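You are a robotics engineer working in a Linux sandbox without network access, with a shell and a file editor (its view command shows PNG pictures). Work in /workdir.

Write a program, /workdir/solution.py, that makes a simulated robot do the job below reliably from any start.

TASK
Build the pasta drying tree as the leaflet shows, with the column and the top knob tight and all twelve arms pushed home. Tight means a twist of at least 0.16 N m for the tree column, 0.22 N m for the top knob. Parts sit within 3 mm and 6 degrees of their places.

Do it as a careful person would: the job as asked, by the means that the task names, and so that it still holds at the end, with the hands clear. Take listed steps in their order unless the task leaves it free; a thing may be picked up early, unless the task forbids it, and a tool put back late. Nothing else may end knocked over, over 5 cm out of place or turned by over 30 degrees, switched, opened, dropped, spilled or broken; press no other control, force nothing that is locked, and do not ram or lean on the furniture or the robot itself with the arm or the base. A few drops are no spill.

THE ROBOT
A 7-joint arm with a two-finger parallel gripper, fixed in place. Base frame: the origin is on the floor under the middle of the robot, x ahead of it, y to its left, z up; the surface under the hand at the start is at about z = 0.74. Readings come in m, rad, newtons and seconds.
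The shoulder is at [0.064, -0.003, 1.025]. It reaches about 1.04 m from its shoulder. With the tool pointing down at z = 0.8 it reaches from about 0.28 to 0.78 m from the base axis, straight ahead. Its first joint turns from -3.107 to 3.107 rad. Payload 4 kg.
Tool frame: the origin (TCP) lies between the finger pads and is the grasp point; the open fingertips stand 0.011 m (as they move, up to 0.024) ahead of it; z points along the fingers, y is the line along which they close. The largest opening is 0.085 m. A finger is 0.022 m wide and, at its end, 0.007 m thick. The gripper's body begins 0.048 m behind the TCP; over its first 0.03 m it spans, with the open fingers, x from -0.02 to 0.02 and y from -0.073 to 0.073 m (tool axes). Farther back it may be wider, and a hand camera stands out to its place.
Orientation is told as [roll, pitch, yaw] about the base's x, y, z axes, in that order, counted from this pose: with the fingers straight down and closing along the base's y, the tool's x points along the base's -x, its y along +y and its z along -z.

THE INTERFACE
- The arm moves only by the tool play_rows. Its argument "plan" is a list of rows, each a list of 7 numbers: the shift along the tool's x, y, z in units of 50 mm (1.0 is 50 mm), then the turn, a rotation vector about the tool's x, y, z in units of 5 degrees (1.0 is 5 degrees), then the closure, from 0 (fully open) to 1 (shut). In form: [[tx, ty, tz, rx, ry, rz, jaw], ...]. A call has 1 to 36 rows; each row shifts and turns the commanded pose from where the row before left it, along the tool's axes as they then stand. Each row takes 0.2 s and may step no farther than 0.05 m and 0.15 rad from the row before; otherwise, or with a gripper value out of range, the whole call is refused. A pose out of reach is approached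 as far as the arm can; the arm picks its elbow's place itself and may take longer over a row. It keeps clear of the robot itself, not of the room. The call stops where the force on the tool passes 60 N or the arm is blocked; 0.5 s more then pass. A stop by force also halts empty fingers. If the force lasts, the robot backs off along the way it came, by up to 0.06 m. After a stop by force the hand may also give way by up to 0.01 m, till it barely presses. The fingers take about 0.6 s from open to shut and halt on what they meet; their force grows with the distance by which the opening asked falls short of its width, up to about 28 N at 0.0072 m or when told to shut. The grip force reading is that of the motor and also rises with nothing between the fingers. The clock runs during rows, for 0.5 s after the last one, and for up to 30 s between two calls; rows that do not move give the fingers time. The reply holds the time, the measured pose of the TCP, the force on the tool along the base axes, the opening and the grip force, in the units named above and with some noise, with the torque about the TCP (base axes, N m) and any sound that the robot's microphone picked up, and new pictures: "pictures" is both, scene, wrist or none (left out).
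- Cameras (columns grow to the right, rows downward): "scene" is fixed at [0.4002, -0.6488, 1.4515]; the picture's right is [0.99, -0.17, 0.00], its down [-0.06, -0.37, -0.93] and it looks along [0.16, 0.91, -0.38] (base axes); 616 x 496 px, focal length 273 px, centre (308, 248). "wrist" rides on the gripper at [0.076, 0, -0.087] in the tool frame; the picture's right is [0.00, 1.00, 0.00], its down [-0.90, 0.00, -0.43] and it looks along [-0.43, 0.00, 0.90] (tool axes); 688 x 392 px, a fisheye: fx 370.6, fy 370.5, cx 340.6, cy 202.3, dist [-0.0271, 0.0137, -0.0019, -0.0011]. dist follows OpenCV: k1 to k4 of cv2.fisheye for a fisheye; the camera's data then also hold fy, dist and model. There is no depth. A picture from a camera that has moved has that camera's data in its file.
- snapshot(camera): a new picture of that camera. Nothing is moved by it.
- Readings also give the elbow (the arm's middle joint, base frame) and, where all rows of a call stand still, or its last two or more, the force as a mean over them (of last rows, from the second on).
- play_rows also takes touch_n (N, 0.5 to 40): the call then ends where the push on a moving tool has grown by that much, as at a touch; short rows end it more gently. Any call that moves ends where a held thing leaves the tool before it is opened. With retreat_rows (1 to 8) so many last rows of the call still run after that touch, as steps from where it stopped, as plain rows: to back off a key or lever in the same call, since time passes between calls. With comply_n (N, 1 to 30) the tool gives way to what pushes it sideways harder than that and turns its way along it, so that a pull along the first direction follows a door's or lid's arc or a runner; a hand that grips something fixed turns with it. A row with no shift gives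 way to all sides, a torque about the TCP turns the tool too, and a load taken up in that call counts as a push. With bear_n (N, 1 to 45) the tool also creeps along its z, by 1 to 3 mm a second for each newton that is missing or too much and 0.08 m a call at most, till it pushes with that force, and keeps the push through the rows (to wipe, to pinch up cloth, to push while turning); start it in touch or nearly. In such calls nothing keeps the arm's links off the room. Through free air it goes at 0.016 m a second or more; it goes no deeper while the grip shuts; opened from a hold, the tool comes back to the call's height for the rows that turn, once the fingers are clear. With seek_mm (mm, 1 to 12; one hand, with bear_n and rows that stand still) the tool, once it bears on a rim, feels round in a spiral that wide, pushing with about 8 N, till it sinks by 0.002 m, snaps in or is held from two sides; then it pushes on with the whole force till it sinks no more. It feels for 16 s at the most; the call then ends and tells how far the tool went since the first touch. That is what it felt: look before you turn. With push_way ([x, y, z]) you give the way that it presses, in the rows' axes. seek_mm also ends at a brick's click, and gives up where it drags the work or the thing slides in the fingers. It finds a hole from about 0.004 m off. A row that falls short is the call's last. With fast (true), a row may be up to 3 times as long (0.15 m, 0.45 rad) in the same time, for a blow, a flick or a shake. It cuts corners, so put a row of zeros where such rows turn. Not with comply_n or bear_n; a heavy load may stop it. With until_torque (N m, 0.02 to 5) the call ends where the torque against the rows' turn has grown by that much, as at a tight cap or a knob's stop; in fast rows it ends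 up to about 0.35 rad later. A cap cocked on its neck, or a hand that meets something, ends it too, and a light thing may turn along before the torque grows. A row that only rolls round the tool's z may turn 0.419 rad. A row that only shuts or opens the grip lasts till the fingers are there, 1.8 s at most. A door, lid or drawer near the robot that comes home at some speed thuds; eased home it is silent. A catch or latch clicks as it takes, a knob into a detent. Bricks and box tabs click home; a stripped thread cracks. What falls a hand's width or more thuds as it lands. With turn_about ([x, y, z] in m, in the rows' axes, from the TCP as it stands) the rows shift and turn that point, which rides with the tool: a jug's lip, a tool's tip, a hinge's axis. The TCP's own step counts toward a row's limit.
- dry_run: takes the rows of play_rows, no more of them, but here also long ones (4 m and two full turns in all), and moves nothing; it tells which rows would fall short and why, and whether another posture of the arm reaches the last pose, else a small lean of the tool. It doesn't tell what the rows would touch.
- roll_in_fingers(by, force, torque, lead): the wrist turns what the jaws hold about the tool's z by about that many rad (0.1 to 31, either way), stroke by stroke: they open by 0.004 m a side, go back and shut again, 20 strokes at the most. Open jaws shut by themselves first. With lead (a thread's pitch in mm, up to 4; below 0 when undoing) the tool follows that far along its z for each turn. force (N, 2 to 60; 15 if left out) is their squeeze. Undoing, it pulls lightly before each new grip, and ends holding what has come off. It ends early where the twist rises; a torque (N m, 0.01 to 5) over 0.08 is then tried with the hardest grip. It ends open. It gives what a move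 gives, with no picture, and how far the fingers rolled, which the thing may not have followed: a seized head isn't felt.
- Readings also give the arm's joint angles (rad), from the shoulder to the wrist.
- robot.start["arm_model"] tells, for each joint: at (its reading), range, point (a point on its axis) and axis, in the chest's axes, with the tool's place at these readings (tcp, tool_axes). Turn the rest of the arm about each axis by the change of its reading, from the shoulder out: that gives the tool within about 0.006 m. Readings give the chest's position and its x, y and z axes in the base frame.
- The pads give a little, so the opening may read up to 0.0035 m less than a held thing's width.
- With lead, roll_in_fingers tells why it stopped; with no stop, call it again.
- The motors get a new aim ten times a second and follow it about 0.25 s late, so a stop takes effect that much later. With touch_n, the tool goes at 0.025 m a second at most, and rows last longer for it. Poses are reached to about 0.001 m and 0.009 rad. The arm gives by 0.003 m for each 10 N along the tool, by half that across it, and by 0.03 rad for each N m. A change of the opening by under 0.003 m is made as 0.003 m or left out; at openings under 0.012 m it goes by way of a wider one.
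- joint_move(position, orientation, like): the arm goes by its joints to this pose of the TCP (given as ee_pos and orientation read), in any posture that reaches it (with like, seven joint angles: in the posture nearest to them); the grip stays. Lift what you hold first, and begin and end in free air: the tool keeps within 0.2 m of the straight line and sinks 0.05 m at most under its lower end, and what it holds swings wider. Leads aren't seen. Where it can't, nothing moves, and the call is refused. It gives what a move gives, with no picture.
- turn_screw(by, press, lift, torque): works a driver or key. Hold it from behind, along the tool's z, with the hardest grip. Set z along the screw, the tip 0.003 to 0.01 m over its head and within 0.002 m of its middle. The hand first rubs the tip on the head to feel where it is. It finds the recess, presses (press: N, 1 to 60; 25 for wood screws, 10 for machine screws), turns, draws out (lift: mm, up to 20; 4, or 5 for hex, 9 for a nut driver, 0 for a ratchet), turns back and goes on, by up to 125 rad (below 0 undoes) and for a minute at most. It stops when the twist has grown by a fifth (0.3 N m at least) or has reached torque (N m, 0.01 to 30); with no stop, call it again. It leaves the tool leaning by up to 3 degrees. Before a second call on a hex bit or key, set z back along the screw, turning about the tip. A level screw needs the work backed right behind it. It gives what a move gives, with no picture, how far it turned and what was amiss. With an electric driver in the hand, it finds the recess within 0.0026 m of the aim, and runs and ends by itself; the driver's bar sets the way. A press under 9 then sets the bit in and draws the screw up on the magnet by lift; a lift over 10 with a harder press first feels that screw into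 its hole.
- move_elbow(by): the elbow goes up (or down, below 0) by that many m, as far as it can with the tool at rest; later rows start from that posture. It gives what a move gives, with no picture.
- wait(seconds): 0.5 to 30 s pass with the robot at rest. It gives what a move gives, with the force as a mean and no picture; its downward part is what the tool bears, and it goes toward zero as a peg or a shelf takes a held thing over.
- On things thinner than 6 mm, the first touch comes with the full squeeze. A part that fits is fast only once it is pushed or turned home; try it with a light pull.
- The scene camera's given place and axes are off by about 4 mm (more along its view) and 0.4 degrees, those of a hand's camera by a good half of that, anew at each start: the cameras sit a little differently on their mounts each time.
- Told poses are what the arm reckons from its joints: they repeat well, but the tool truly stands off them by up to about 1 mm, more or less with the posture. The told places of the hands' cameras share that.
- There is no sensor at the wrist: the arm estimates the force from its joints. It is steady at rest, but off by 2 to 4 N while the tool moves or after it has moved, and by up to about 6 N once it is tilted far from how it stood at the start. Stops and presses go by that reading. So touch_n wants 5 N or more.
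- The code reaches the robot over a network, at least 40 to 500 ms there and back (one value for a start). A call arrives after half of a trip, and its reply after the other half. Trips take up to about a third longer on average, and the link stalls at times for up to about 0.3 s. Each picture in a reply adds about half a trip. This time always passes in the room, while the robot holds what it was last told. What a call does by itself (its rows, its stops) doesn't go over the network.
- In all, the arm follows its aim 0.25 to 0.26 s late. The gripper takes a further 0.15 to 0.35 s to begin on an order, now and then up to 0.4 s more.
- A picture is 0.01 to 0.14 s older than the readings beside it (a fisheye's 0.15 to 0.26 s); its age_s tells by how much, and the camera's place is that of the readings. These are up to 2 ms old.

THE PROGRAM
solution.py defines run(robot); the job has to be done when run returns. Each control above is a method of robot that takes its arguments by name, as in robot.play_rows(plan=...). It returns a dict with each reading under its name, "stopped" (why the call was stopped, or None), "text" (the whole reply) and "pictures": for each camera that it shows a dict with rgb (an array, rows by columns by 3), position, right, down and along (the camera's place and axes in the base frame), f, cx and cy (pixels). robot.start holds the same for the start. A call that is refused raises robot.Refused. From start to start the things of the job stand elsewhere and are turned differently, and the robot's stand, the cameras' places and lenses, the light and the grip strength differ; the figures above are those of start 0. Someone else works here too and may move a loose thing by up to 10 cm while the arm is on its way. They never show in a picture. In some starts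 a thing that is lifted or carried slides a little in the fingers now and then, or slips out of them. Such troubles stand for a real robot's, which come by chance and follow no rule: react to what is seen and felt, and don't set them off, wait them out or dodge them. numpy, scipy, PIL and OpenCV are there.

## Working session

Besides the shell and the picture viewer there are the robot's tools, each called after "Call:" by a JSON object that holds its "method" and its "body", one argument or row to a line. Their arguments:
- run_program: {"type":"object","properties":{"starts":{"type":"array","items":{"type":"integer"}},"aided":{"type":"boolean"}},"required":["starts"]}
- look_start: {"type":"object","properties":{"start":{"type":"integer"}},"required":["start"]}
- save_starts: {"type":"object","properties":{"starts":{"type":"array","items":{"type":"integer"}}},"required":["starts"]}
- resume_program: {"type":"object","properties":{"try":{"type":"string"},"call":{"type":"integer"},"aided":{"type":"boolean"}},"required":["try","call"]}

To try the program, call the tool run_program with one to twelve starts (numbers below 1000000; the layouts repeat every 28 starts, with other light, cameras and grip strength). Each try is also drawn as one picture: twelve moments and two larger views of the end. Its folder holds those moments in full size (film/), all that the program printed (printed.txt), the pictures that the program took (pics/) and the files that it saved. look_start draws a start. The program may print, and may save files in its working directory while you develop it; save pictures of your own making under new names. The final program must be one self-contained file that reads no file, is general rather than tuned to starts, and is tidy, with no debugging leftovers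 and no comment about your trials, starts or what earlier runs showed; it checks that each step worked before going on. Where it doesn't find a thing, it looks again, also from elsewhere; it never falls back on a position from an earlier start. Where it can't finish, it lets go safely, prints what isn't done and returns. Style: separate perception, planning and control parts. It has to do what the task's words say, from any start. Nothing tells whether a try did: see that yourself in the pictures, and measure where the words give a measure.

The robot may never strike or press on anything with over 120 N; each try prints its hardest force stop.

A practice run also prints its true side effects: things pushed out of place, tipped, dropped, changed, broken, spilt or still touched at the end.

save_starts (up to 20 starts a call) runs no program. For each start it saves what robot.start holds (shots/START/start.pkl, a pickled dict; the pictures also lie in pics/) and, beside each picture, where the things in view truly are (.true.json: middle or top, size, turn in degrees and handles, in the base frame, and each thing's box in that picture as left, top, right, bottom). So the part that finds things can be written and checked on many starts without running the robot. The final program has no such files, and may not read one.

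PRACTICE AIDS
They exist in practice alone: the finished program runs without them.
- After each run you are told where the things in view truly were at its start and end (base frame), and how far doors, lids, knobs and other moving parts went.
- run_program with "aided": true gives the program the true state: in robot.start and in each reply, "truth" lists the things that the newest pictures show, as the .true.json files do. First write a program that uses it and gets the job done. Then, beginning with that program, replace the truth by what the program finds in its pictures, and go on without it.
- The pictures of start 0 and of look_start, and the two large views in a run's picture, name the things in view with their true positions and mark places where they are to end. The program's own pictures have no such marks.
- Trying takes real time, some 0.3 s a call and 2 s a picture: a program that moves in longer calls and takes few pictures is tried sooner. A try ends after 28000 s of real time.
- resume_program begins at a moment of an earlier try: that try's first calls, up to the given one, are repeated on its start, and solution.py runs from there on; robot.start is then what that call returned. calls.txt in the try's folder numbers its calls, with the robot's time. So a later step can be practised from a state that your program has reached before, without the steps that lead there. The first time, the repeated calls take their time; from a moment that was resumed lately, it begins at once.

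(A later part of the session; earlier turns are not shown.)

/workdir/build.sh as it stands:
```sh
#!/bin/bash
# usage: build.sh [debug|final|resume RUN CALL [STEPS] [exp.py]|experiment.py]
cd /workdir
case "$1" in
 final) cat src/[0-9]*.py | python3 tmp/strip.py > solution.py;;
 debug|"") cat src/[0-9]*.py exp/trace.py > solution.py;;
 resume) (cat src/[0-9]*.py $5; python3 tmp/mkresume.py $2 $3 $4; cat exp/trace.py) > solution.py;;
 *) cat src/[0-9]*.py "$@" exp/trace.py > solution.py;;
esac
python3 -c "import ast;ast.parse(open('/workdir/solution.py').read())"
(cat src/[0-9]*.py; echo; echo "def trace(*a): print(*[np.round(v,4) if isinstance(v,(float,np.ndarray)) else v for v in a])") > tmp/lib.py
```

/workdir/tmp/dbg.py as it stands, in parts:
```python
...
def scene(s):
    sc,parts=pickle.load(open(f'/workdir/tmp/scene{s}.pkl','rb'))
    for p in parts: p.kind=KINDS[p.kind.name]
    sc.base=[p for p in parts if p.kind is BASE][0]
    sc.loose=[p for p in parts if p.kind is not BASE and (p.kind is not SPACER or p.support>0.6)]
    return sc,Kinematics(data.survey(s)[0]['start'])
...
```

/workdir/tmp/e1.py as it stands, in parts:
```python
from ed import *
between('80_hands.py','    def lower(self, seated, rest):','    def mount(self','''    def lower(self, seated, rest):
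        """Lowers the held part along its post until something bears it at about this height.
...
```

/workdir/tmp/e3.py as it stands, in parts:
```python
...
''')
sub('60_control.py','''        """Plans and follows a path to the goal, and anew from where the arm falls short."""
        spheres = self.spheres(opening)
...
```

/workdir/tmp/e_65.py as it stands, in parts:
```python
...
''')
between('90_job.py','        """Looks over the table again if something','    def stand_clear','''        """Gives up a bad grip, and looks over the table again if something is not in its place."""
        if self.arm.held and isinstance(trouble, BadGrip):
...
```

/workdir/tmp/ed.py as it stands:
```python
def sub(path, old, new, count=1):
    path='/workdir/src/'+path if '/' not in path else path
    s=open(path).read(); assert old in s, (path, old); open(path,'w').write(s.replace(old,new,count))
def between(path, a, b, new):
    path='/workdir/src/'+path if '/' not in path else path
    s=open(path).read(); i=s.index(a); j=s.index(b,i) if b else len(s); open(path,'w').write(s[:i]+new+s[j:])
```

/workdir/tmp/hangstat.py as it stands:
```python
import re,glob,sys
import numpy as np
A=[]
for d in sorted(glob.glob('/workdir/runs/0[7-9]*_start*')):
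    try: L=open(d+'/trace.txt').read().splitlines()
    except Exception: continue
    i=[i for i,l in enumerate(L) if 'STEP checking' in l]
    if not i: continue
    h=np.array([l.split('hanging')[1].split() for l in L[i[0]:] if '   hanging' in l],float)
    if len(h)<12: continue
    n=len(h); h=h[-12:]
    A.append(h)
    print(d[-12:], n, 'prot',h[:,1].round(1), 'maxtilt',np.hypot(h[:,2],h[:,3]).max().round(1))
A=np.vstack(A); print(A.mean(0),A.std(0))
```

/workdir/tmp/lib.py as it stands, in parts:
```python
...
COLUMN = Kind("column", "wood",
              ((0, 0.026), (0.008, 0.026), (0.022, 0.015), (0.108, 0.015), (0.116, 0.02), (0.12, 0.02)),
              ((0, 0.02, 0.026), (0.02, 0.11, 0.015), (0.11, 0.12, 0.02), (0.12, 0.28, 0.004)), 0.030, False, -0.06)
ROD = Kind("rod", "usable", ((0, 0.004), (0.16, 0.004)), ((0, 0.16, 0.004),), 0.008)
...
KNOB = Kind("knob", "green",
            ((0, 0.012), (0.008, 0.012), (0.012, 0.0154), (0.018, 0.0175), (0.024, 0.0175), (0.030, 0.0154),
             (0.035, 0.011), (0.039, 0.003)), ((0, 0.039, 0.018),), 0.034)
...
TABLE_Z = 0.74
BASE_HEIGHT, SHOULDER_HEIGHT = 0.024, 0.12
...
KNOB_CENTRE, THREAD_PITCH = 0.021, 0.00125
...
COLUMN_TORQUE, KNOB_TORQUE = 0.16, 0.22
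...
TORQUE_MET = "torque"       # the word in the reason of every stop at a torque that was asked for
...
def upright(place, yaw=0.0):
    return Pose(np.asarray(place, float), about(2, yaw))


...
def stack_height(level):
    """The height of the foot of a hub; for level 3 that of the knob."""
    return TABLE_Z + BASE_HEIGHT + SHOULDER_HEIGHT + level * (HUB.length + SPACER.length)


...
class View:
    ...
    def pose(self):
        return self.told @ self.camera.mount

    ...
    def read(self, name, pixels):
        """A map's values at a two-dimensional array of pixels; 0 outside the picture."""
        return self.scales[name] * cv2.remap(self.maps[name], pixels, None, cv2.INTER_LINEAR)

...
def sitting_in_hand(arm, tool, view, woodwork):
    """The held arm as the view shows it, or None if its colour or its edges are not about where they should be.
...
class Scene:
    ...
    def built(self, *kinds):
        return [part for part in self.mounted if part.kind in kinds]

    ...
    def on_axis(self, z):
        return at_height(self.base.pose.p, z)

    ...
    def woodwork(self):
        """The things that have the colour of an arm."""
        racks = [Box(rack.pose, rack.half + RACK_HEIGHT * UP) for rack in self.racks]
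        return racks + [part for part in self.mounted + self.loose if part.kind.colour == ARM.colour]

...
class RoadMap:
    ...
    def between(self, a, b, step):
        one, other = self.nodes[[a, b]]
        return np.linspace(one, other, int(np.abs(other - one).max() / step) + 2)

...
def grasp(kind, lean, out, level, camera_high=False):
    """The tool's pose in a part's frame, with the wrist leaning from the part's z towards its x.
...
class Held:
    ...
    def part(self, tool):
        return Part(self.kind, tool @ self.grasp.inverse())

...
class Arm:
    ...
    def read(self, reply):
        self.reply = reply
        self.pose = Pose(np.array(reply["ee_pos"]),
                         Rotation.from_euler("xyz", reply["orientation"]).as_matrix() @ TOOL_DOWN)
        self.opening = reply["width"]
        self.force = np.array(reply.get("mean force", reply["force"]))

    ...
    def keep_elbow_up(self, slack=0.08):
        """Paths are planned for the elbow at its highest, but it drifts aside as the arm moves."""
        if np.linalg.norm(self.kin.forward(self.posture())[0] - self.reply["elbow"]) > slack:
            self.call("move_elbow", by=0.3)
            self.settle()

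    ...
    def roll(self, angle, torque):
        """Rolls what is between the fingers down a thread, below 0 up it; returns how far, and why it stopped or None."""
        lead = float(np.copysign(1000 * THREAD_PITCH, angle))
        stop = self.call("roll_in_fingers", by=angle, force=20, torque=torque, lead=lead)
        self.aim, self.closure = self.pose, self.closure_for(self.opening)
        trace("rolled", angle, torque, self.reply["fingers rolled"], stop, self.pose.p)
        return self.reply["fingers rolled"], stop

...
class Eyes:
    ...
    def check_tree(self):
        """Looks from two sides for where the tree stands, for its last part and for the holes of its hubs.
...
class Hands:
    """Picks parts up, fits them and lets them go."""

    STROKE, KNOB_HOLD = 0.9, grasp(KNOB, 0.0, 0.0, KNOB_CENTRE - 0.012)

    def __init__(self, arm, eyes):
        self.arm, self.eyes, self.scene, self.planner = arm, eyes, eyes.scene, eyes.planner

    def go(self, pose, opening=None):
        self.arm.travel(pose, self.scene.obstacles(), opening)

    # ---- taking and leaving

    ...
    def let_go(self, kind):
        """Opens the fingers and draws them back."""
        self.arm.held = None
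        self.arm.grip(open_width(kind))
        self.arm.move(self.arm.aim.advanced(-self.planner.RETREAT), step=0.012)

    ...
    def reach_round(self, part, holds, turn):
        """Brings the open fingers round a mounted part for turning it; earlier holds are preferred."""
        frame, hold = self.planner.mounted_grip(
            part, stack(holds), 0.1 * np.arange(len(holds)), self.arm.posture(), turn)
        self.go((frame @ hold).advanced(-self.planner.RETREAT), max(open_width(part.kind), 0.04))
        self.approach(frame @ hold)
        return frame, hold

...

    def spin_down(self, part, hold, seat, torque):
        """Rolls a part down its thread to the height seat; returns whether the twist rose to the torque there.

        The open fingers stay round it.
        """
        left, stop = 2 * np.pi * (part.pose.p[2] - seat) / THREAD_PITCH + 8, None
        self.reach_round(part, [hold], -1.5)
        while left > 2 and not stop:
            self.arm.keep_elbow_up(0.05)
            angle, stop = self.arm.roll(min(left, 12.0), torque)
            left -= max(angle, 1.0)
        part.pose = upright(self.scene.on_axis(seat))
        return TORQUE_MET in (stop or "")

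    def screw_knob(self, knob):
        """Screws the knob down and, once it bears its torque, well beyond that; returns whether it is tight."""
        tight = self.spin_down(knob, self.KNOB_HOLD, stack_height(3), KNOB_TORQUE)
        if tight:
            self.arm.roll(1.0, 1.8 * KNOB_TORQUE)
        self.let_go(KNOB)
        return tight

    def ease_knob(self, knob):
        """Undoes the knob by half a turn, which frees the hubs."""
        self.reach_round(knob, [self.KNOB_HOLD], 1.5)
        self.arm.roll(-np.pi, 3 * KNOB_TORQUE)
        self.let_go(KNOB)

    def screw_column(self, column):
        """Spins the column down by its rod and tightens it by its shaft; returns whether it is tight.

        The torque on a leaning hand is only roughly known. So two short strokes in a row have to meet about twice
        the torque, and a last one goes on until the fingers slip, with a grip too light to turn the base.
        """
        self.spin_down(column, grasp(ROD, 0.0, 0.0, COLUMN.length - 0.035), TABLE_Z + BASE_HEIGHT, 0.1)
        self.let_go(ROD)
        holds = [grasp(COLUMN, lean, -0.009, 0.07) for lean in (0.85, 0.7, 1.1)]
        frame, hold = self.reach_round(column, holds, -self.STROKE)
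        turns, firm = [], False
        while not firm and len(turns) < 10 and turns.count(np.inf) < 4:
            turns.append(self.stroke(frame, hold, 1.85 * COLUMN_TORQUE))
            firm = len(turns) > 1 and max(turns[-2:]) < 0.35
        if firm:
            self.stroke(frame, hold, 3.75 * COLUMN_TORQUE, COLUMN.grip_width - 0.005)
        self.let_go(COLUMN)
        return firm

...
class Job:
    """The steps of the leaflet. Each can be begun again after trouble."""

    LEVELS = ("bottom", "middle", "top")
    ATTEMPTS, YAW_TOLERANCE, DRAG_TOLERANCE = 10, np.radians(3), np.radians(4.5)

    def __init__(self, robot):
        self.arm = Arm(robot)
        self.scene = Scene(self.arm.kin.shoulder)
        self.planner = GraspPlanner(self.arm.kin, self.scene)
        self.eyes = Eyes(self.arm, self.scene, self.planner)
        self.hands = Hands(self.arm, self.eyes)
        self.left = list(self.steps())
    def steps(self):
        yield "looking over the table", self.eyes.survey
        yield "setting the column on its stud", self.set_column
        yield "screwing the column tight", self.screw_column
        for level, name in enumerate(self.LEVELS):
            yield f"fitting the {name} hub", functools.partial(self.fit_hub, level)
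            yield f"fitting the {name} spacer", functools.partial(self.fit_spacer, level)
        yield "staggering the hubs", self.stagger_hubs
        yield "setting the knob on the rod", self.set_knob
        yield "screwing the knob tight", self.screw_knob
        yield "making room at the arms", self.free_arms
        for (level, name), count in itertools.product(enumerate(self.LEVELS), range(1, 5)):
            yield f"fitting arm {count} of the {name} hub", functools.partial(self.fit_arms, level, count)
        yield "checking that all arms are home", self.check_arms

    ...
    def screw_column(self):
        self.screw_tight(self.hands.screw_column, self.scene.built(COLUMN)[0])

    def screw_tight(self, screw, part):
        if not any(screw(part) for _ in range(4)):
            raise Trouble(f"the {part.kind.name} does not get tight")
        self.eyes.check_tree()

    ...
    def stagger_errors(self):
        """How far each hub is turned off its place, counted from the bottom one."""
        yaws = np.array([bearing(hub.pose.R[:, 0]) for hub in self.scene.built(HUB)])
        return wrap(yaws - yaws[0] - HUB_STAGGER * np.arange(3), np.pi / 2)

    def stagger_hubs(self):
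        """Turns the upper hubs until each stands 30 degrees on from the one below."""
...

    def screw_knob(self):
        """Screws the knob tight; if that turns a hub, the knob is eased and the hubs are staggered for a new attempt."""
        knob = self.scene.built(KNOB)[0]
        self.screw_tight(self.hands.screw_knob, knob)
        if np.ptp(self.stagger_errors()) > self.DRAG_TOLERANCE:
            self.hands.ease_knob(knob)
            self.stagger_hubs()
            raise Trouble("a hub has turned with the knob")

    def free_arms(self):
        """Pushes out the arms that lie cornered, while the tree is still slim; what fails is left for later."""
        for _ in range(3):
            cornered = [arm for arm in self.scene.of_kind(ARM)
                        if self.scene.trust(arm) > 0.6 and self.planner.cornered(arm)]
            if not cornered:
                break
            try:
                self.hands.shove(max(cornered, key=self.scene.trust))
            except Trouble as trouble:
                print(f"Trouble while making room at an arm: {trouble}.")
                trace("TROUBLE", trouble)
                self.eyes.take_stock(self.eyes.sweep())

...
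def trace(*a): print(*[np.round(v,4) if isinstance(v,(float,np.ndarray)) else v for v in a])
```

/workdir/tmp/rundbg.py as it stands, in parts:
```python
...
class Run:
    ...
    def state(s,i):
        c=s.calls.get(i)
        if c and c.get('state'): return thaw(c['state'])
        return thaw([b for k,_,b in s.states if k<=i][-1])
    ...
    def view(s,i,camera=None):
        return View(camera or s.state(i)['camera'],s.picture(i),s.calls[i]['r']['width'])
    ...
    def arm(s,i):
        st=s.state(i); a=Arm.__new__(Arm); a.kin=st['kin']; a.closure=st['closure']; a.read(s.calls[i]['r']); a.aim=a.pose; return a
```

```bash
cd /workdir/tmp; top -bn1 | head -12; cat > leftstat.py <<'EOF'
import glob,numpy as np
for d in sorted(glob.glob('/workdir/runs/0[67][0-9]_start*'))[-30:]:
    try: L=open(d+'/trace.txt').read().splitlines()
    except Exception: continue
    o=[l.split('rolled')[1].split() for l in L if '] rolled' in l]
    print(d[-12:],[(x[0],x[1],x[2],x[3]) for x in o if x[3]!='None' and x[1]!='0.40'])
EOF
python3 leftstat.py
```

```text
top - 10:38:46 up  2:42,  0 users,  load average: 0.07, 0.02, 0.00
Tasks: 81 total, 1 running, 80 sleep, 0 d-sleep, 0 stopped, 0 zombie
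%Cpu(s):  2.4 us,  0.0 sy,  0.0 ni, 97.6 id,  0.0 wa,  0.0 hi,  0.0 si,  0.0 st 
MiB Mem :   3984.7 total,   3770.7 free,    278.0 used,    120.0 buff/cache     
MiB Swap:      0.0 total,      0.0 free,      0.0 used.   3706.7 avail Mem 

  PID USER      PR  NI    VIRT    RES    SHR S  %CPU  %MEM     TIME+ COMMAND
    1 root      10 -10   65080  12992   9984 S   0.0   0.3   0:32.06 process_a+
    2 root      20   0       0      0      0 S   0.0   0.0   0:00.00 kthreadd
    3 root      20   0       0      0      0 S   0.0   0.0   0:00.00 pool_work+
    4 root       0 -20       0      0      0 I   0.0   0.0   0:00.00 kworker/R+
    5 root       0 -20       0      0      0 I   0.0   0.0   0:00.00 kworker/R+
/068_start36 [('11.63', '0.10', '2.39', 'the'), ('9.68', '0.22', '1.64', 'the')]
/068_start37 [('9.68', '0.22', '2.06', 'the')]
/068_start39 [('11.63', '0.10', '5.13', 'it'), ('9.68', '0.22', '2.01', 'the')]
/068_start41 [('9.68', '0.22', '1.52', 'the')]
068_start501 [('9.68', '0.22', '2.09', 'the')]
/068_start59 [('9.68', '0.22', '2.09', 'the')]
069_start610 [('9.68', '0.22', '2.08', 'the')]
069_start611 [('11.63', '0.10', '1.26', 'the'), ('9.68', '0.22', '1.83', 'the')]
069_start612 [('2.90', '0.10', '0.35', 'the'), ('9.68', '0.22', '1.81', 'the')]
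069_start613 [('9.68', '0.22', '1.64', 'the')]
069_start614 [('11.63', '0.10', '3.00', 'the'), ('9.68', '0.22', '2.02', 'the')]
069_start615 [('11.63', '0.10', '2.74', 'the'), ('9.68', '0.22', '1.99', 'the')]
070_start614 []
071_start614 []
072_start614 []
073_start611 []
074_start616 [('9.68', '0.22', '1.64', 'the')]
074_start617 [('11.63', '0.10', '2.15', 'the'), ('9.68', '0.22', '1.64', 'the')]
074_start618 [('9.68', '0.22', '1.73', 'the')]
074_start619 [('11.63', '0.10', '3.16', 'the'), ('9.68', '0.22', '2.55', 'the')]
074_start620 [('9.68', '0.22', '2.06', 'the')]
074_start621 [('11.63', '0.10', '0.73', 'the'), ('9.68', '0.22', '1.64', 'the')]
075_start616 [('9.68', '0.22', '1.66', 'the')]
075_start622 [('11.63', '0.10', '1.26', 'the'), ('9.68', '0.22', '1.81', 'the')]
075_start623 [('9.68', '0.22', '1.66', 'the')]
075_start624 [('11.63', '0.10', '6.63', 'the'), ('9.68', '0.22', '2.72', 'the')]
075_start625 [('9.68', '0.22', '1.81', 'the')]
075_start626 [('11.63', '0.10', '2.36', 'the'), ('9.68', '0.22', '1.66', 'the')]
076_start626 [('8.00', '0.22', '0.00', 'the'), ('8.00', '0.22', '3.21', 'the'), ('8.00', '0.22', '3.04', 'the'), ('8.00', '0.22', '3.21', 'the'), ('8.00', '0.22', '3.30', 'the'), ('8.00', '0.22', '3.35', 'the'), ('8.00', '0.22', '3.12', 'the'), ('8.00', '0.22', '3.51', 'the'), ('8.00', '0.22', '3.12', 'the'), ('8.00', '0.22', '3.21', 'the')]
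077_start626 [('9.68', '0.06', '1.24', 'the'), ('8.00', '0.06', '1.85', 'the'), ('8.00', '0.22', '0.73', 'the')]
```

```bash
cd /workdir/tmp; cat > e.py <<'EOF'
from ed import *
between('80_hands.py','    def spin_down(self','    def screw_column(self','''    def spin_down(self, part, hold, seat, torque):
        """Rolls a part down its thread to the height seat; returns whether the twist rose to the torque there.

        The open fingers stay round it.
        """
        left, stop = 2 * np.pi * (part.pose.p[2] - seat) / THREAD_PITCH + 8, None
        self.reach_round(part, [hold], -1.5)
        while left > 2 and not stop:
            self.arm.keep_elbow_up(0.05)
            angle, stop = self.arm.roll(min(left, 12.0), torque if left < 21 else self.RUNNING_TORQUE)
            left -= max(angle, 1.0)
        part.pose = upright(self.scene.on_axis(seat))
        return TORQUE_MET in (stop or "")

    def seat_knob(self, knob):
        """Screws the knob down until it barely bears, so that it still comes loose before the column does."""
        self.spin_down(knob, self.KNOB_HOLD, stack_height(3), self.SEATING_TORQUE)
        self.let_go(KNOB)

    def ease_knob(self, knob):
        """Undoes the seated knob by a third of a turn, which frees the hubs."""
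        self.reach_round(knob, [self.KNOB_HOLD], 1.5)
        self.arm.roll(-2.0, 5 * self.SEATING_TORQUE)
        self.let_go(KNOB)

    def screw_knob(self, knob):
        """Screws the knob on and, once it bears its torque, well beyond that; returns whether it is tight."""
        tight = self.spin_down(knob, self.KNOB_HOLD, stack_height(3), KNOB_TORQUE)
        if tight:
            self.arm.roll(1.0, 1.8 * KNOB_TORQUE)
        self.let_go(KNOB)
        return tight

''')
sub('80_hands.py','''        self.spin_down(column, grasp(ROD, 0.0, 0.0, COLUMN.length - 0.035), TABLE_Z + BASE_HEIGHT, 0.1)
''','''        self.spin_down(column, grasp(ROD, 0.0, 0.0, COLUMN.length - 0.035), TABLE_Z + BASE_HEIGHT, self.RUNNING_TORQUE)
''')
sub('80_hands.py','''    STROKE, KNOB_HOLD = 0.9, grasp(KNOB, 0.0, 0.0, KNOB_CENTRE - 0.012)
''','''    STROKE, RUNNING_TORQUE, SEATING_TORQUE = 0.9, 0.1, 0.06
    KNOB_HOLD = grasp(KNOB, 0.0, 0.0, KNOB_CENTRE - 0.012)
''')
between('90_job.py','    def screw_knob(self):','    def free_arms(','''    def seat_knob(self):
        """Screws the knob down lightly; if it drags a hub round as it lands, it is eased to set that right."""
        knob = self.scene.built(KNOB)[0]
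        for _ in range(3):
            self.hands.seat_knob(knob)
            self.eyes.check_tree()
            if np.ptp(self.stagger_errors()) < self.DRAG_TOLERANCE:
                break
            self.hands.ease_knob(knob)
            self.stagger_hubs()

    def screw_knob(self):
        self.screw_tight(self.hands.screw_knob, self.scene.built(KNOB)[0])

''')
sub('90_job.py','''        yield "screwing the knob tight", self.screw_knob
''','''        yield "screwing the knob down", self.seat_knob
        yield "screwing the knob tight", self.screw_knob
''')
sub('90_job.py','np.radians(3), np.radians(4.5)','np.radians(3), np.radians(4)')
EOF
python3 e.py; cd ..; ./build.sh final && python3 tmp/lint.py; awk 'length>120' solution.py; ./build.sh; cd tmp; cat > t1.py <<'EOF'
from rundbg import *
import lib
for name in ('075_start616','075_start622','075_start625'):
    r=Run(name)
    L=[l for l in open(r.dir+'/trace.txt') if 'sitting' in l]
    out=[]
    for l in L:
        i=int(l[1:].split()[0]); st=r.state(i)
        if i not in r.pics or not st['held']: continue
        got=[]
        lib.trace=lambda *a: got.append(a)
        s=sitting_in_hand(st['held'].part(r.pose(i)),r.pose(i),r.view(i),st['scene'].woodwork())
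        out.append((i,int(l.split('sitting')[1].split()[0]),int(got[0][1]),s is not None))
    print(name,[o for o in out if o[1] or o[2] or not o[3]],len(out))
EOF
python3 t1.py
```

```text
long 2041 122 """Rolls what is between the fingers down a thread, below 0 up it; returns how far, and wh
2945 lines
        """Rolls what is between the fingers down a thread, below 0 up it; returns how far, and why it stopped or None."""
075_start616 [(372, 48, 38, False), (461, 18, 0, False), (675, 0, 0, False)] 28
075_start622 [] 24
075_start625 [] 25
```

```bash
cd /workdir/tmp; cat > e.py <<'EOF'
from ed import *
sub('60_control.py','''"""Rolls what is between the fingers down a thread, below 0 up it; returns how far, and why it stopped or None."""''','''"""Rolls what is between the fingers down a thread, or up; returns how far, and why it stopped or None."""''')
EOF
python3 e.py; cd ..; ./build.sh final && python3 tmp/lint.py; ./build.sh; cp -r src tmp/src_078
```

```text
2945 lines
```

Call:
{"method": "run_program", "body": {
  "starts": [627,628,629,630]
}}

```text
start 627: the program ran to its end; ended at 1773 s after 629 calls; force stops 0; side effects: none; picture: runs/078_start627/film.png
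truly, at the start (base frame, m): marble base middle [0.378, 0.407, 0.759], turned -45.0 degrees; arm hub middle [0.029, 0.598, 0.754], turned -159.0 degrees; tree spacer middle [0.583, 0.042, 0.75], turned -69.0 degrees; drying arm middle [0.105, 0.74, 0.762], turned 45.0 degrees; drying arm middle [0.135, 0.71, 0.762], turned 45.0 degrees; drying arm middle [0.166, 0.68, 0.762], turned 45.0 degrees; drying arm middle [0.197, 0.648, 0.762], turned 45.0 degrees; arm hub middle [0.187, 0.492, 0.754], turned 97.0 degrees; tree spacer middle [0.334, 0.222, 0.75], turned 97.0 degrees; drying arm middle [0.11, 0.834, 0.746], turned -139.0 degrees; drying arm middle [0.443, 0.652, 0.746], turned -66.0 degrees; drying arm middle [0.569, 0.295, 0.762], turned 49.0 degrees; drying arm middle [0.571, 0.409, 0.746], turned -118.0 degrees; arm hub middle [0.29, 0.28, 0.754], turned -141.0 degrees; tree spacer middle [0.43, 0.286, 0.75], turned 36.0 degrees; drying arm middle [0.519, 0.164, 0.746], turned 139.0 degrees
truly, at the end (base frame, m): marble base middle [0.381, 0.4, 0.759], turned -53.0 degrees; arm hub middle [0.382, 0.401, 0.994], turned -172.0 degrees; tree spacer middle [0.381, 0.401, 1.018], turned -23.0 degrees; drying arm middle [0.464, 0.367, 0.941], turned 158.0 degrees; drying arm middle [0.418, 0.481, 0.941], turned -115.0 degrees; drying arm middle [0.297, 0.431, 0.941], turned -20.0 degrees; drying arm middle [0.453, 0.453, 0.893], turned -144.0 degrees; arm hub middle [0.381, 0.4, 0.946], turned -113.0 degrees; drying arm middle [0.293, 0.388, 0.991], turned -172.0 degrees; drying arm middle [0.47, 0.415, 0.991], turned 9.0 degrees; drying arm middle [0.324, 0.47, 0.893], turned 130.0 degrees; drying arm middle [0.433, 0.329, 0.895], turned -54.0 degrees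; arm hub middle [0.381, 0.401, 0.898], turned 37.0 degrees; drying arm middle [0.309, 0.348, 0.894], turned 36.0 degrees; drying arm middle [0.346, 0.317, 0.941], turned 67.0 degrees; drying arm middle [0.395, 0.312, 0.989], turned 99.0 degrees
Trouble while fitting arm 3 of the top hub: the arm has shifted in the fingers.
The tree is built.

start 628: the program ran to its end; ended at 1512 s after 608 calls; force stops 0; side effects: none; picture: runs/078_start628/film.png
truly, at the start (base frame, m): marble base middle [0.334, 0.255, 0.759], turned 28.0 degrees; arm hub middle [0.051, 0.512, 0.754], turned -70.0 degrees; tree spacer middle [0.449, 0.05, 0.75], turned -153.0 degrees; drying arm middle [0.15, 0.639, 0.762], turned 43.0 degrees; drying arm middle [0.18, 0.607, 0.762], turned 43.0 degrees; drying arm middle [0.209, 0.576, 0.762], turned 43.0 degrees; drying arm middle [0.073, 0.702, 0.749], turned -45.0 degrees; arm hub middle [0.08, 0.402, 0.754], turned -78.0 degrees; tree spacer middle [0.394, 0.102, 0.75], turned -110.0 degrees; drying arm middle [-0.013, 0.553, 0.746], turned 43.0 degrees; drying arm middle [0.459, 0.559, 0.746], turned -22.0 degrees; drying arm middle [0.612, 0.013, 0.746], turned -59.0 degrees; drying arm middle [0.608, 0.188, 0.763], turned -125.0 degrees; arm hub middle [0.216, 0.399, 0.754], turned -118.0 degrees; tree spacer middle [0.561, -0.017, 0.75], turned -43.0 degrees; drying arm middle [0.668, 0.289, 0.746], turned -54.0 degrees
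truly, at the end (base frame, m): marble base middle [0.335, 0.255, 0.759], turned 28.0 degrees; arm hub middle [0.335, 0.255, 0.994], turned -116.0 degrees; tree spacer middle [0.335, 0.255, 0.97], turned -110.0 degrees; drying arm middle [0.378, 0.333, 0.989], turned -119.0 degrees; drying arm middle [0.257, 0.298, 0.989], turned -30.0 degrees; drying arm middle [0.342, 0.166, 0.893], turned -85.0 degrees; drying arm middle [0.262, 0.204, 0.941], turned -145.0 degrees; arm hub middle [0.335, 0.255, 0.946], turned -56.0 degrees; drying arm middle [0.283, 0.33, 0.942], turned 125.0 degrees; drying arm middle [0.245, 0.249, 0.893], turned 4.0 degrees; drying arm middle [0.387, 0.182, 0.943], turned -54.0 degrees; drying arm middle [0.331, 0.344, 0.893], turned -88.0 degrees; arm hub middle [0.334, 0.254, 0.898], turned -86.0 degrees; tree spacer middle [0.335, 0.255, 1.018], turned -9.0 degrees; drying arm middle [0.424, 0.258, 0.895], turned -178.0 degrees; drying arm middle [0.409, 0.306, 0.943], turned 34.0 degrees
Trouble while fitting the bottom hub: the hub is no longer where it was seen.
Trouble while fitting arm 1 of the top hub: the arm has shifted in the fingers.
The tree is built.

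start 629: the program ran to its end; ended at 1671 s after 619 calls; force stops 0; side effects: none; picture: runs/078_start629/film.png
truly, at the start (base frame, m): marble base middle [0.375, 0.314, 0.759], turned 41.0 degrees; arm hub middle [0.124, 0.429, 0.754], turned -143.0 degrees; tree spacer middle [0.217, 0.346, 0.75], turned -58.0 degrees; drying arm middle [0.087, 0.816, 0.749], turned -95.0 degrees; drying arm middle [0.13, 0.699, 0.762], turned 48.0 degrees; drying arm middle [0.162, 0.67, 0.762], turned 48.0 degrees; drying arm middle [-0.043, 0.684, 0.746], turned -43.0 degrees; arm hub middle [0.412, 0.537, 0.754], turned 74.0 degrees; tree spacer middle [0.266, 0.227, 0.75], turned -99.0 degrees; drying arm middle [0.226, 0.613, 0.762], turned 48.0 degrees; drying arm middle [0.319, 0.594, 0.746], turned -118.0 degrees; drying arm middle [0.445, 0.108, 0.746], turned -43.0 degrees; drying arm middle [0.571, 0.185, 0.762], turned 48.0 degrees; arm hub middle [0.253, 0.457, 0.754], turned 37.0 degrees; tree spacer middle [0.317, 0.187, 0.75], turned 73.0 degrees; drying arm middle [0.456, 0.395, 0.746], turned -43.0 degrees
truly, at the end (base frame, m): marble base middle [0.375, 0.314, 0.759], turned 41.0 degrees; arm hub middle [0.375, 0.314, 0.994], turned -18.0 degrees; tree spacer middle [0.375, 0.314, 1.018], turned -147.0 degrees; drying arm middle [0.346, 0.23, 0.989], turned -109.0 degrees; drying arm middle [0.398, 0.401, 0.989], turned -105.0 degrees; drying arm middle [0.443, 0.372, 0.941], turned -140.0 degrees; drying arm middle [0.436, 0.248, 0.943], turned -47.0 degrees; arm hub middle [0.375, 0.314, 0.898], turned -169.0 degrees; tree spacer middle [0.375, 0.313, 0.97], turned -107.0 degrees; drying arm middle [0.309, 0.254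, 0.941], turned 42.0 degrees; drying arm middle [0.46, 0.288, 0.989], turned 163.0 degrees; drying arm middle [0.462, 0.333, 0.893], turned 12.0 degrees; drying arm middle [0.353, 0.401, 0.893], turned 105.0 degrees; arm hub middle [0.375, 0.314, 0.946], turned -138.0 degrees; drying arm middle [0.393, 0.226, 0.893], turned -78.0 degrees; drying arm middle [0.287, 0.295, 0.894], turned -168.0 degrees
Trouble while fitting the bottom hub: the hub has left the fingers.
The tree is built.

start 630: the program ran to its end; ended at 1425 s after 562 calls; force stops 0; side effects: none; picture: runs/078_start630/film.png
truly, at the start (base frame, m): marble base middle [0.422, 0.345, 0.759], turned -138.0 degrees; arm hub middle [-0.04, 0.519, 0.754], turned 115.0 degrees; tree spacer middle [0.398, 0.066, 0.75], turned 9.0 degrees; drying arm middle [0.1, 0.693, 0.762], turned 46.0 degrees; drying arm middle [0.238, 0.65, 0.76], turned 46.0 degrees; drying arm middle [0.142, 0.486, 0.746], turned 130.0 degrees; drying arm middle [-0.011, 0.737, 0.746], turned -173.0 degrees; arm hub middle [0.022, 0.446, 0.754], turned -133.0 degrees; tree spacer middle [0.281, 0.187, 0.75], turned -154.0 degrees; drying arm middle [0.236, 0.416, 0.746], turned -139.0 degrees; drying arm middle [0.255, 0.543, 0.762], turned 46.0 degrees; drying arm middle [0.623, 0.36, 0.746], turned 115.0 degrees; drying arm middle [0.677, 0.014, 0.746], turned -138.0 degrees; arm hub middle [0.113, 0.386, 0.754], turned -156.0 degrees; tree spacer middle [0.512, -0.052, 0.75], turned 159.0 degrees; drying arm middle [0.342, 0.449, 0.746], turned 53.0 degrees
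truly, at the end (base frame, m): marble base middle [0.422, 0.343, 0.759], turned -140.0 degrees; arm hub middle [0.422, 0.343, 0.994], turned 179.0 degrees; drying arm middle [0.333, 0.346, 0.989], turned -2.0 degrees; drying arm middle [0.423, 0.254, 0.989], turned 91.0 degrees; drying arm middle [0.345, 0.39, 0.941], turned 149.0 degrees; drying arm middle [0.512, 0.343, 0.989], turned 180.0 degrees; arm hub middle [0.422, 0.344, 0.946], turned 150.0 degrees; drying arm middle [0.466, 0.267, 0.895], turned 121.0 degrees; drying arm middle [0.502, 0.304, 0.941], turned -26.0 degrees; drying arm middle [0.376, 0.421, 0.894], turned -60.0 degrees; drying arm middle [0.425, 0.433, 0.989], turned -92.0 degrees; arm hub middle [0.421, 0.344, 0.898], turned 30.0 degrees; tree spacer middle [0.422, 0.343, 1.018], turned -142.0 degrees; drying arm middle [0.499, 0.388, 0.893], turned 29.0 degrees; drying arm middle [0.345, 0.296, 0.894], turned -148.0 degrees; drying arm middle [0.468, 0.421, 0.941], turned 59.0 degrees
The tree is built.
```

```bash
cd /workdir; for s in 627 628 629 630; do echo == $s; f=runs/078_start$s/trace.txt; sed -n '/STEP screwing the knob down/,/STEP making room/p' $f | grep -v -E "sighted|!" | cut -c1-150; grep -B7 TROUBLE $f | cut -c1-170; done; python3 tmp/hangstat.py | tail -5
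```

```text
== 627
[282 871s c42] STEP screwing the knob down
[286 928s c42] rolled 12.00 0.10 12.01 None [0.3809 0.4006 1.0655]
[287 988s c42] rolled 12.00 0.10 12.01 None [0.3813 0.4007 1.0638]
[288 1049s c42] rolled 12.00 0.10 12.01 None [0.3812 0.4008 1.0616]
[289 1066s c42] rolled 9.68 0.06 1.20 the twist at the wrist rose to the torque asked for [0.3817 0.4005 1.0616]
[295 1076s c43] tree [-0.6736 -0.1276  0.    ] [0.3809 0.4005 0.74  ]
[295 1076s c43]    yaw 0.80 0.46 37.91
[295 1076s c43]    yaw 0.18 0.46 67.15
[295 1076s c43]    yaw 0.36 0.44 8.37
[295 1076s c43] STEP screwing the knob tight
[299 1099s c43] rolled 8.00 0.22 0.56 the twist at the wrist rose to the torque asked for [0.3814 0.4005 1.0603]
[300 1112s c43] rolled 1.00 0.40 0.02 the twist at the wrist rose to the torque asked for [0.3814 0.4004 1.0602]
[306 1123s c43] tree [-0.2242  0.1533  0.    ] [0.3807 0.4007 0.74  ]
[306 1123s c43]    yaw -0.01 0.44 37.90
[306 1123s c43]    yaw -0.30 0.46 66.86
[306 1123s c43]    yaw -0.00 0.45 8.36
[306 1123s c43] STEP making room at the arms
[551 1611s c60]    lying 0.99
[551 1611s c60] refit arm 0.99 [-2.1 -1.2  0. ] [0.7963 0.1973 0.746 ]
[551 1611s c60]    anew 0.66 26.00 lean 1.12 [ 22.3   0.  135.7]
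[556 1620s c61]    sitting 0 [100.   92.1  99.4] [ 0.3  1.5 -0.2]
[556 1620s c61] held arm 0.51 0.94 foot [-0.3  1.5 -0.2] tip -0.10 11.80
[558 1629s c61]    sitting 0 [80.9 34.6] [ 0.6 -0.2 -0.1]
[558 1629s c61] held arm 0.72 0.75 foot [-0.  -0.2 -0.7] tip -0.46 11.80
[558 1629s c61] TROUBLE the arm has shifted in the fingers
== 628
[276 746s c62] STEP screwing the knob down
[280 811s c62] rolled 12.00 0.10 12.01 None [0.3342 0.255  1.0663]
[281 860s c62] rolled 12.00 0.10 12.01 None [0.3336 0.2541 1.0652]
[282 920s c62] rolled 12.00 0.10 12.01 None [0.3343 0.2551 1.0627]
[283 948s c62] rolled 9.68 0.06 1.66 the twist at the wrist rose to the torque asked for [0.3341 0.2554 1.0632]
[289 959s c62] tree [ 0.3836 -0.1691  0.    ] [0.3349 0.2551 0.74  ]
[289 959s c62]    yaw -0.31 0.29 3.68
[289 959s c62]    yaw -0.43 0.35 33.27
[289 959s c62]    yaw 0.71 0.43 63.44
[289 959s c62] STEP screwing the knob tight
[293 978s c62] rolled 8.00 0.22 0.37 the twist at the wrist rose to the torque asked for [0.3345 0.2548 1.0598]
[294 991s c62] rolled 1.00 0.40 0.04 the twist at the wrist rose to the torque asked for [0.3342 0.2547 1.06  ]
[300 1001s c63] tree [-0.203   0.2229  0.    ] [0.3347 0.2554 0.74  ]
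[300 1001s c63]    yaw 0.04 0.32 3.72
[300 1001s c63]    yaw 0.62 0.40 33.89
[300 1001s c63]    yaw -0.46 0.47 62.98
[300 1001s c63] STEP making room at the arms
[79 338s c31]    sighted tree 0.84 [-0.4 -0.   0.2]
[79 338s c31] tree [-0.5374 -0.2651  0.    ] [0.3347 0.255  0.74  ]
[79 338s c31] STEP fitting the bottom hub
[79 338s c31] pick hub 0.69 lean 0.80 [ 7.9  0.  25.8]
[82 349s c37]    sighted hub 0.07 [-1.7 -0.   0.3]
[86 357s c37]    sighted hub 0.00 [-0.  0.  0.]
[86 357s c37]    sighted hub 0.00 [0. 0. 0.]
[86 357s c37] TROUBLE the hub is no longer where it was seen
--
[483 1304s c75] STEP fitting arm 1 of the top hub
[483 1304s c75] pick arm 1.60 lean 1.37 [17.2  0.  84.9]
[487 1311s c76]    lying 0.88
[487 1311s c76] refit arm 0.88 [-0.5087 -1.077   0.    ] [0.1508 0.6396 0.762 ]
[487 1311s c76]    anew 1.60 26.00 lean 1.37 [17.2  0.  84.9]
[492 1319s c77]    sitting 0 [100.   98.7  17.9] [0.3 0.1 0.3]
[492 1319s c77] held arm 0.86 0.88 foot [ 0.5  0.1 -0.4] tip 0.68 11.50
[492 1319s c77] TROUBLE the arm has shifted in the fingers
== 629
[278 812s c57] STEP screwing the knob down
[282 873s c58] rolled 12.00 0.10 12.01 None [0.3753 0.3136 1.0655]
[284 936s c58] rolled 12.00 0.10 12.01 None [0.3751 0.314  1.0631]
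[286 998s c58] rolled 12.00 0.10 12.01 None [0.3746 0.3134 1.0616]
[287 1024s c58] rolled 9.68 0.06 1.36 the twist at the wrist rose to the torque asked for [0.3748 0.3135 1.0617]
[293 1040s c58] tree [-0.0309  0.2423  0.    ] [0.3741 0.3146 0.74  ]
[293 1040s c58]    yaw -0.20 0.36 11.16
[293 1040s c58]    yaw -1.19 0.42 41.77
[293 1040s c58]    yaw -0.37 0.51 72.34
[293 1040s c58] STEP screwing the knob tight
[297 1060s c58] rolled 8.00 0.22 0.37 the twist at the wrist rose to the torque asked for [0.3752 0.3137 1.0605]
[298 1068s c58] rolled 1.00 0.40 0.99 None [0.375  0.3138 1.0603]
[304 1080s c58] tree [ 0.1512 -0.0941  0.    ] [0.3742 0.3145 0.74  ]
[304 1080s c58]    yaw 1.25 0.39 12.41
[304 1080s c58]    yaw 0.62 0.38 42.38
[304 1080s c58]    yaw 0.50 0.48 72.84
[304 1080s c58] STEP making room at the arms
[86 366s c26] STEP fitting the bottom hub
[86 366s c26] pick hub 1.04 lean 0.80 [ 7.9  0.  25.8]
[89 379s c31]    sighted hub 0.64 [-0.   2.1 -0.3]
[89 379s c31] refit hub 1.00 [-0.0007 -0.0234  0.    ] [0.2525 0.4573 0.754 ]
[89 379s c31]    anew 1.05 78.00 lean 0.80 [ 7.9  0.  25.8]
[89 379s c31]    yaw -22.87 0.45 37.13
[95 394s c32]    ! play_rows stopped in row 17: the held thing left the tool
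[95 394s c32] TROUBLE the hub has left the fingers
== 630
[229 608s c34] STEP screwing the knob down
[233 675s c34] rolled 12.00 0.10 12.01 None [0.4211 0.3431 1.0656]
[234 737s c34] rolled 12.00 0.10 12.01 None [0.4223 0.3438 1.0643]
[235 788s c34] rolled 12.00 0.10 12.01 None [0.422  0.3437 1.0629]
[236 815s c34] rolled 9.68 0.06 1.06 the twist at the wrist rose to the torque asked for [0.4219 0.3435 1.0631]
[242 825s c34] tree [-0.2828  0.001   0.    ] [0.4204 0.3445 0.74  ]
[242 825s c34]    yaw 0.04 0.41 29.96
[242 825s c34]    yaw -0.14 0.49 60.52
[242 825s c34]    yaw -0.60 0.49 88.15
[242 825s c34] STEP screwing the knob tight
[246 845s c35] rolled 8.00 0.22 0.37 the twist at the wrist rose to the torque asked for [0.421  0.3447 1.0606]
[247 858s c35] rolled 1.00 0.40 0.02 the twist at the wrist rose to the torque asked for [0.4212 0.3449 1.0606]
[253 868s c35] tree [ 0.9942 -0.2428  0.    ] [0.4214 0.3443 0.74  ]
[253 868s c35]    yaw 0.38 0.40 30.34
[253 868s c35]    yaw 0.17 0.42 60.69
[253 868s c35]    yaw 1.08 0.47 89.23
[253 868s c35] STEP making room at the arms
078_start627 12 prot [ 0.2  0.2 -0.2 -0.5  0.1 -1.2 -0.4  0.9  0.   0.1  0.2  0.8] maxtilt 5.4
078_start628 12 prot [-1.2  1.  -0.1 -0.7  0.4  0.6  1.3 -0.1 -0.5 -0.3 -0.2  0.7] maxtilt 4.7
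078_start629 25 prot [ 0.3 -0.   0.1 -0.5  0.5  0.4 -0.5 -0.9 -0.4  0.2  0.3  0.2] maxtilt 5.1
078_start630 25 prot [ 1.3  0.6 -1.1  0.2 -0.3  1.4  0.5 -1.1 -0.5  0.3 -0.  -0.4] maxtilt 4.7
[0.88734375 0.04140625 3.58989583 0.17166667] [0.04241077 0.59215057 0.53240315 1.99256387]
```

```bash
cd /workdir; cat > tmp/ends.py <<'EOF'
import sys,glob,cv2,numpy as np
ims=[cv2.imread(d+'/film.png')[600:] for d in sorted(glob.glob(f'/workdir/runs/{sys.argv[1]}_start*'))]
ims=[cv2.resize(i,None,fx=0.8,fy=0.8,interpolation=cv2.INTER_AREA) for i in ims]
if len(ims)%2: ims.append(ims[0]*0)
cv2.imwrite('/workdir/tmp/o.png',np.vstack([np.hstack(ims[i:i+2]) for i in range(0,len(ims),2)]))
EOF
python3 tmp/ends.py 078
```

```text
(no output)
```

View /workdir/tmp/o.png

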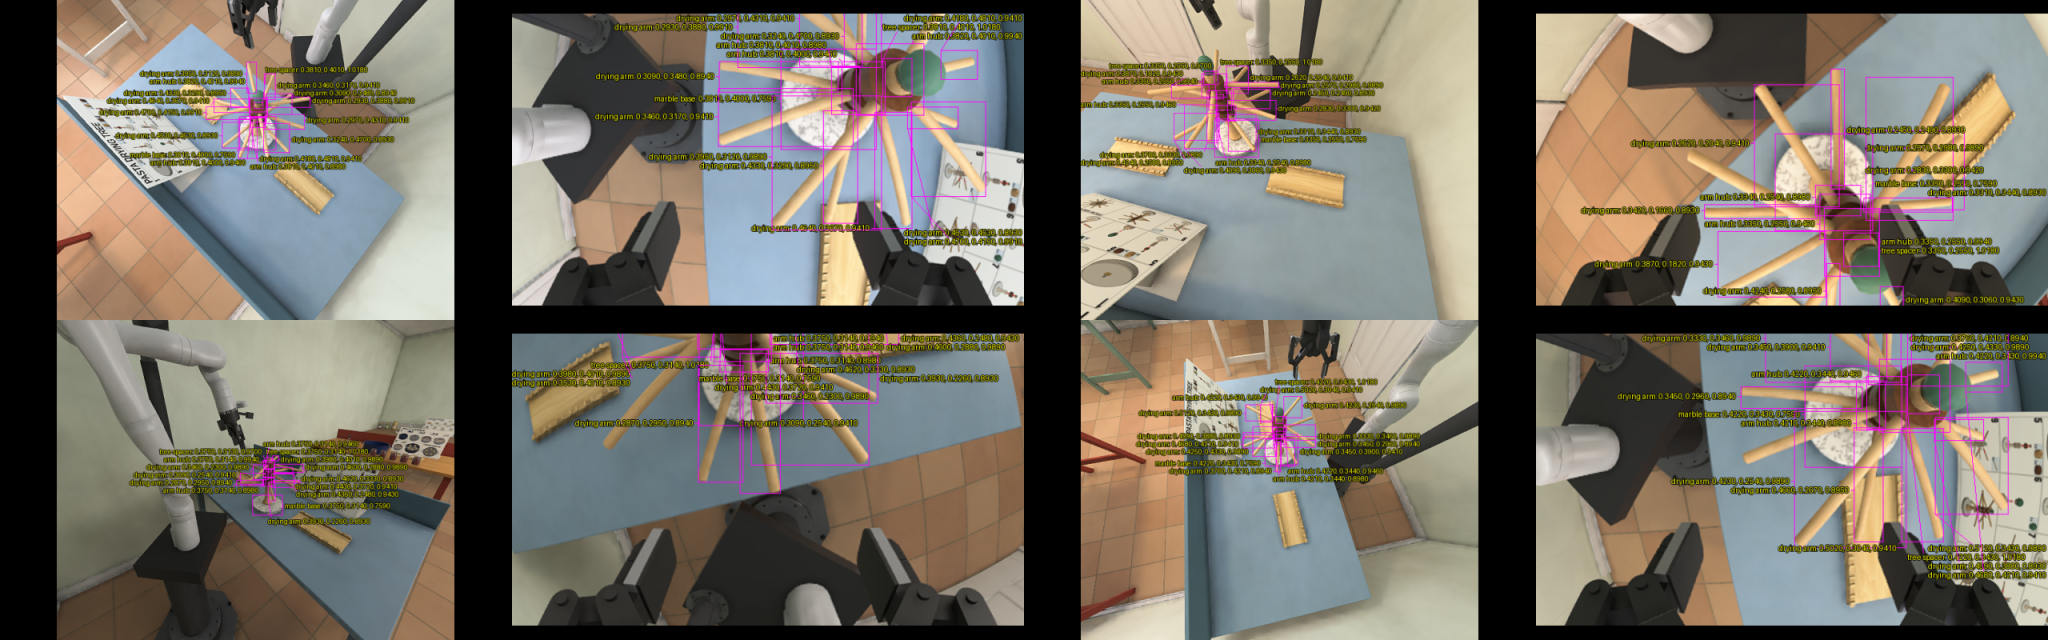

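```bash
cd /workdir; for s in 629 630; do echo == $s; sed -n '/STEP checking/,$p' runs/078_start$s/trace.txt | grep -v sighted | cut -c1-120; done; grep -h "rolled 1.00" runs/0[5-7]*/trace.txt | grep None | cut -c1-100; cd tmp; cat > t1.py <<'EOF'
from rundbg import *
r=Run('078_start629')
for i in (297,298): print(r.calls[i]['r']['text'][:900]); print()
r=Run('078_start630')
for i in (246,247): print(r.calls[i]['r']['text'][:900]); print()
EOF
python3 t1.py
```

```text
== 629
[592 1620s c78] STEP checking that all arms are home
[600 1634s c78]    hanging 0.88 0.12 4.52 -0.78
[600 1634s c78]    hanging 0.84 1.78 4.08 -4.44
[600 1634s c78]    hanging 0.89 -0.30 4.30 2.23
[600 1634s c78]    hanging 0.88 -0.51 3.47 -0.26
[600 1634s c78]    hanging 0.90 0.99 2.68 0.57
[600 1634s c78]    hanging 0.95 0.30 3.91 -1.86
[600 1634s c78]    hanging 0.91 -0.85 3.80 -1.15
[600 1634s c78]    hanging 0.91 -0.54 3.57 -0.28
[600 1634s c78]    hanging 0.93 -0.04 3.75 -1.76
[600 1634s c78]    hanging 0.87 0.04 3.70 -0.14
[600 1634s c78]    hanging 0.97 0.33 4.35 2.63
[600 1634s c78]    hanging 0.92 0.14 3.92 -0.25
[606 1649s c80]    press 2.50 at 1.85 F [-0.1  0.   0.2]
[607 1650s c80]    press -2.50 at -1.42 F [3.2 0.5 0.9]
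[608 1652s c80]    press -1.92 at -1.42 F [3.1 0.6 0.6]
[611 1656s c80]    hanging 0.75 0.60 3.52 0.01
[619 1671s c81]    hanging 0.89 0.27 4.05 -0.78
[619 1671s c81]    hanging 0.91 -0.05 3.94 0.01
[619 1671s c81]    hanging 0.85 0.13 4.26 2.20
[619 1671s c81]    hanging 0.85 -0.54 3.72 -0.32
[619 1671s c81]    hanging 0.87 0.54 2.52 0.47
[619 1671s c81]    hanging 0.93 0.38 3.92 -1.96
[619 1671s c81]    hanging 0.91 -0.50 3.94 -1.11
[619 1671s c81]    hanging 0.89 -0.89 3.66 -0.41
[619 1671s c81]    hanging 0.93 -0.38 3.72 -1.74
[619 1671s c81]    hanging 0.85 0.16 3.95 -0.19
[619 1671s c81]    hanging 0.96 0.31 4.38 2.63
[619 1671s c81]    hanging 0.91 0.24 4.06 -0.38
== 630
[535 1379s c58] STEP checking that all arms are home
[543 1390s c58]    hanging 0.87 1.98 2.59 -0.25
[543 1390s c58]    hanging 0.88 -0.16 3.61 1.87
[543 1390s c58]    hanging 0.84 -0.66 3.04 0.37
[543 1390s c58]    hanging 0.88 0.51 3.64 -0.90
[543 1390s c58]    hanging 0.77 0.19 3.99 3.47
[543 1390s c58]    hanging 0.91 1.29 3.65 -2.28
[543 1390s c58]    hanging 0.88 0.63 3.71 -1.73
[543 1390s c58]    hanging 0.93 -1.20 2.56 -1.04
[543 1390s c58]    hanging 0.93 -0.51 3.77 1.52
[543 1390s c58]    hanging 0.87 0.69 3.74 0.83
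[543 1390s c58]    hanging 0.93 0.34 3.78 -1.12
[543 1390s c58]    hanging 0.94 -0.67 3.75 -1.13
[549 1404s c60]    press 2.50 at 2.07 F [ 0.1 -0.3  0.2]
[550 1406s c60]    press -2.50 at 1.07 F [ 6.3 -0.2  0.7]
[551 1407s c60]    press 0.57 at 1.07 F [ 2.8 -0.2  0.3]
[554 1411s c60]    hanging 0.80 1.23 3.54 -0.06
[562 1425s c61]    hanging 0.86 1.27 3.54 -0.19
[562 1425s c61]    hanging 0.90 0.58 3.61 1.92
[562 1425s c61]    hanging 0.84 -1.13 2.73 0.44
[562 1425s c61]    hanging 0.83 0.20 3.55 -1.02
[562 1425s c61]    hanging 0.85 -0.33 3.51 3.19
[562 1425s c61]    hanging 0.92 1.36 3.55 -2.35
[562 1425s c61]    hanging 0.91 0.54 3.75 -1.71
[562 1425s c61]    hanging 0.92 -1.08 2.71 -1.20
[562 1425s c61]    hanging 0.89 -0.49 3.52 1.52
[562 1425s c61]    hanging 0.88 0.28 3.67 0.61
[562 1425s c61]    hanging 0.93 -0.00 3.89 -1.02
[562 1425s c61]    hanging 0.94 -0.37 4.16 -1.09
[208 833s c48] rolled 1.00 0.40 0.99 None [0.5778 0.0463 1.0641]
[298 1068s c58] rolled 1.00 0.40 0.99 None [0.375  0.3138 1.0603]
time: 1059.6
ee_pos: [0.3752, 0.3137, 1.0605]
orientation: [-0.002, 0.002, 2.683]
force: [-0.4, 0.6, -0.6]
mean force: [-0.55, 0.6, -0.66]
ft_torque: [-0.06, 0.02, -0.04]
width: 0.0503
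grip_force: 0.1
joint angles: [0.719, 0.328, -0.087, 1.415, 0.03, 1.398, -1.265]
elbow: [0.1651, 0.0849, 1.4229]
chest position: [0.0, 0.0, 1.0248]
chest axes: [[1.0, 0.0, 0.0], [0.0, 1.0, 0.0], [0.0, 0.0, 1.0]]
fingers rolled: 0.367
strokes: 2
stopped: the twist at the wrist rose to the torque asked for

time: 1068.2
ee_pos: [0.375, 0.3138, 1.0603]
orientation: [-0.002, 0.002, 1.684]
force: [-0.6, 0.6, -1.2]
mean force: [-0.56, 0.55, -1.34]
ft_torque: [-0.06, 0.06, 0.0]
width: 0.05
grip_force: 0.1
joint angles: [0.846, 0.325, 0.091, 1.419, -0.028, 1.4, -2.211]
elbow: [0.1529, 0.0971, 1.4241]
chest position: [0.0, 0.0, 1.0248]
chest axes: [[1.0, 0.0, 0.0], [0.0, 1.0, 0.0], [0.0, 0.0, 1.0]]
fingers rolled: 0.995
strokes: 1

time: 845.2
ee_pos: [0.421, 0.3447, 1.0606]
orientation: [-0.004, -0.002, 2.206]
force: [-0.6, 2.9, -0.3]
mean force: [-0.57, 3.05, -0.38]
ft_torque: [-0.39, -0.32, -0.07]
width: 0.0499
grip_force: 0.0
joint angles: [1.117, 0.49, 0.621, 1.236, -0.281, 1.496, -1.47]
elbow: [0.1541, 0.1779, 1.3939]
chest position: [-0.0001, -0.0001, 1.0248]
chest axes: [[1.0, 0.0, 0.0], [0.0, 1.0, 0.0], [0.0, 0.0, 1.0]]
fingers rolled: 0.367
strokes: 2
stopped: the twist at the wrist rose to the torque asked for

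time: 858.2
ee_pos: [0.4212, 0.3449, 1.0606]
orientation: [-0.003, -0.002, 1.925]
force: [0.5, 2.6, 1.0]
mean force: [0.67, 2.66, 1.14]
ft_torque: [-0.18, 0.18, -0.02]
width: 0.0492
grip_force: 0.1
joint angles: [1.147, 0.499, 0.674, 1.236, -0.305, 1.501, -1.731]
elbow: [0.151, 0.1842, 1.3919]
chest position: [-0.0001, -0.0001, 1.0248]
chest axes: [[1.0, 0.0, 0.0], [0.0, 1.0, 0.0], [0.0, 0.0, 1.0]]
fingers rolled: 0.017
strokes: 2
stopped: the twist at the wrist rose to the torque asked for
```

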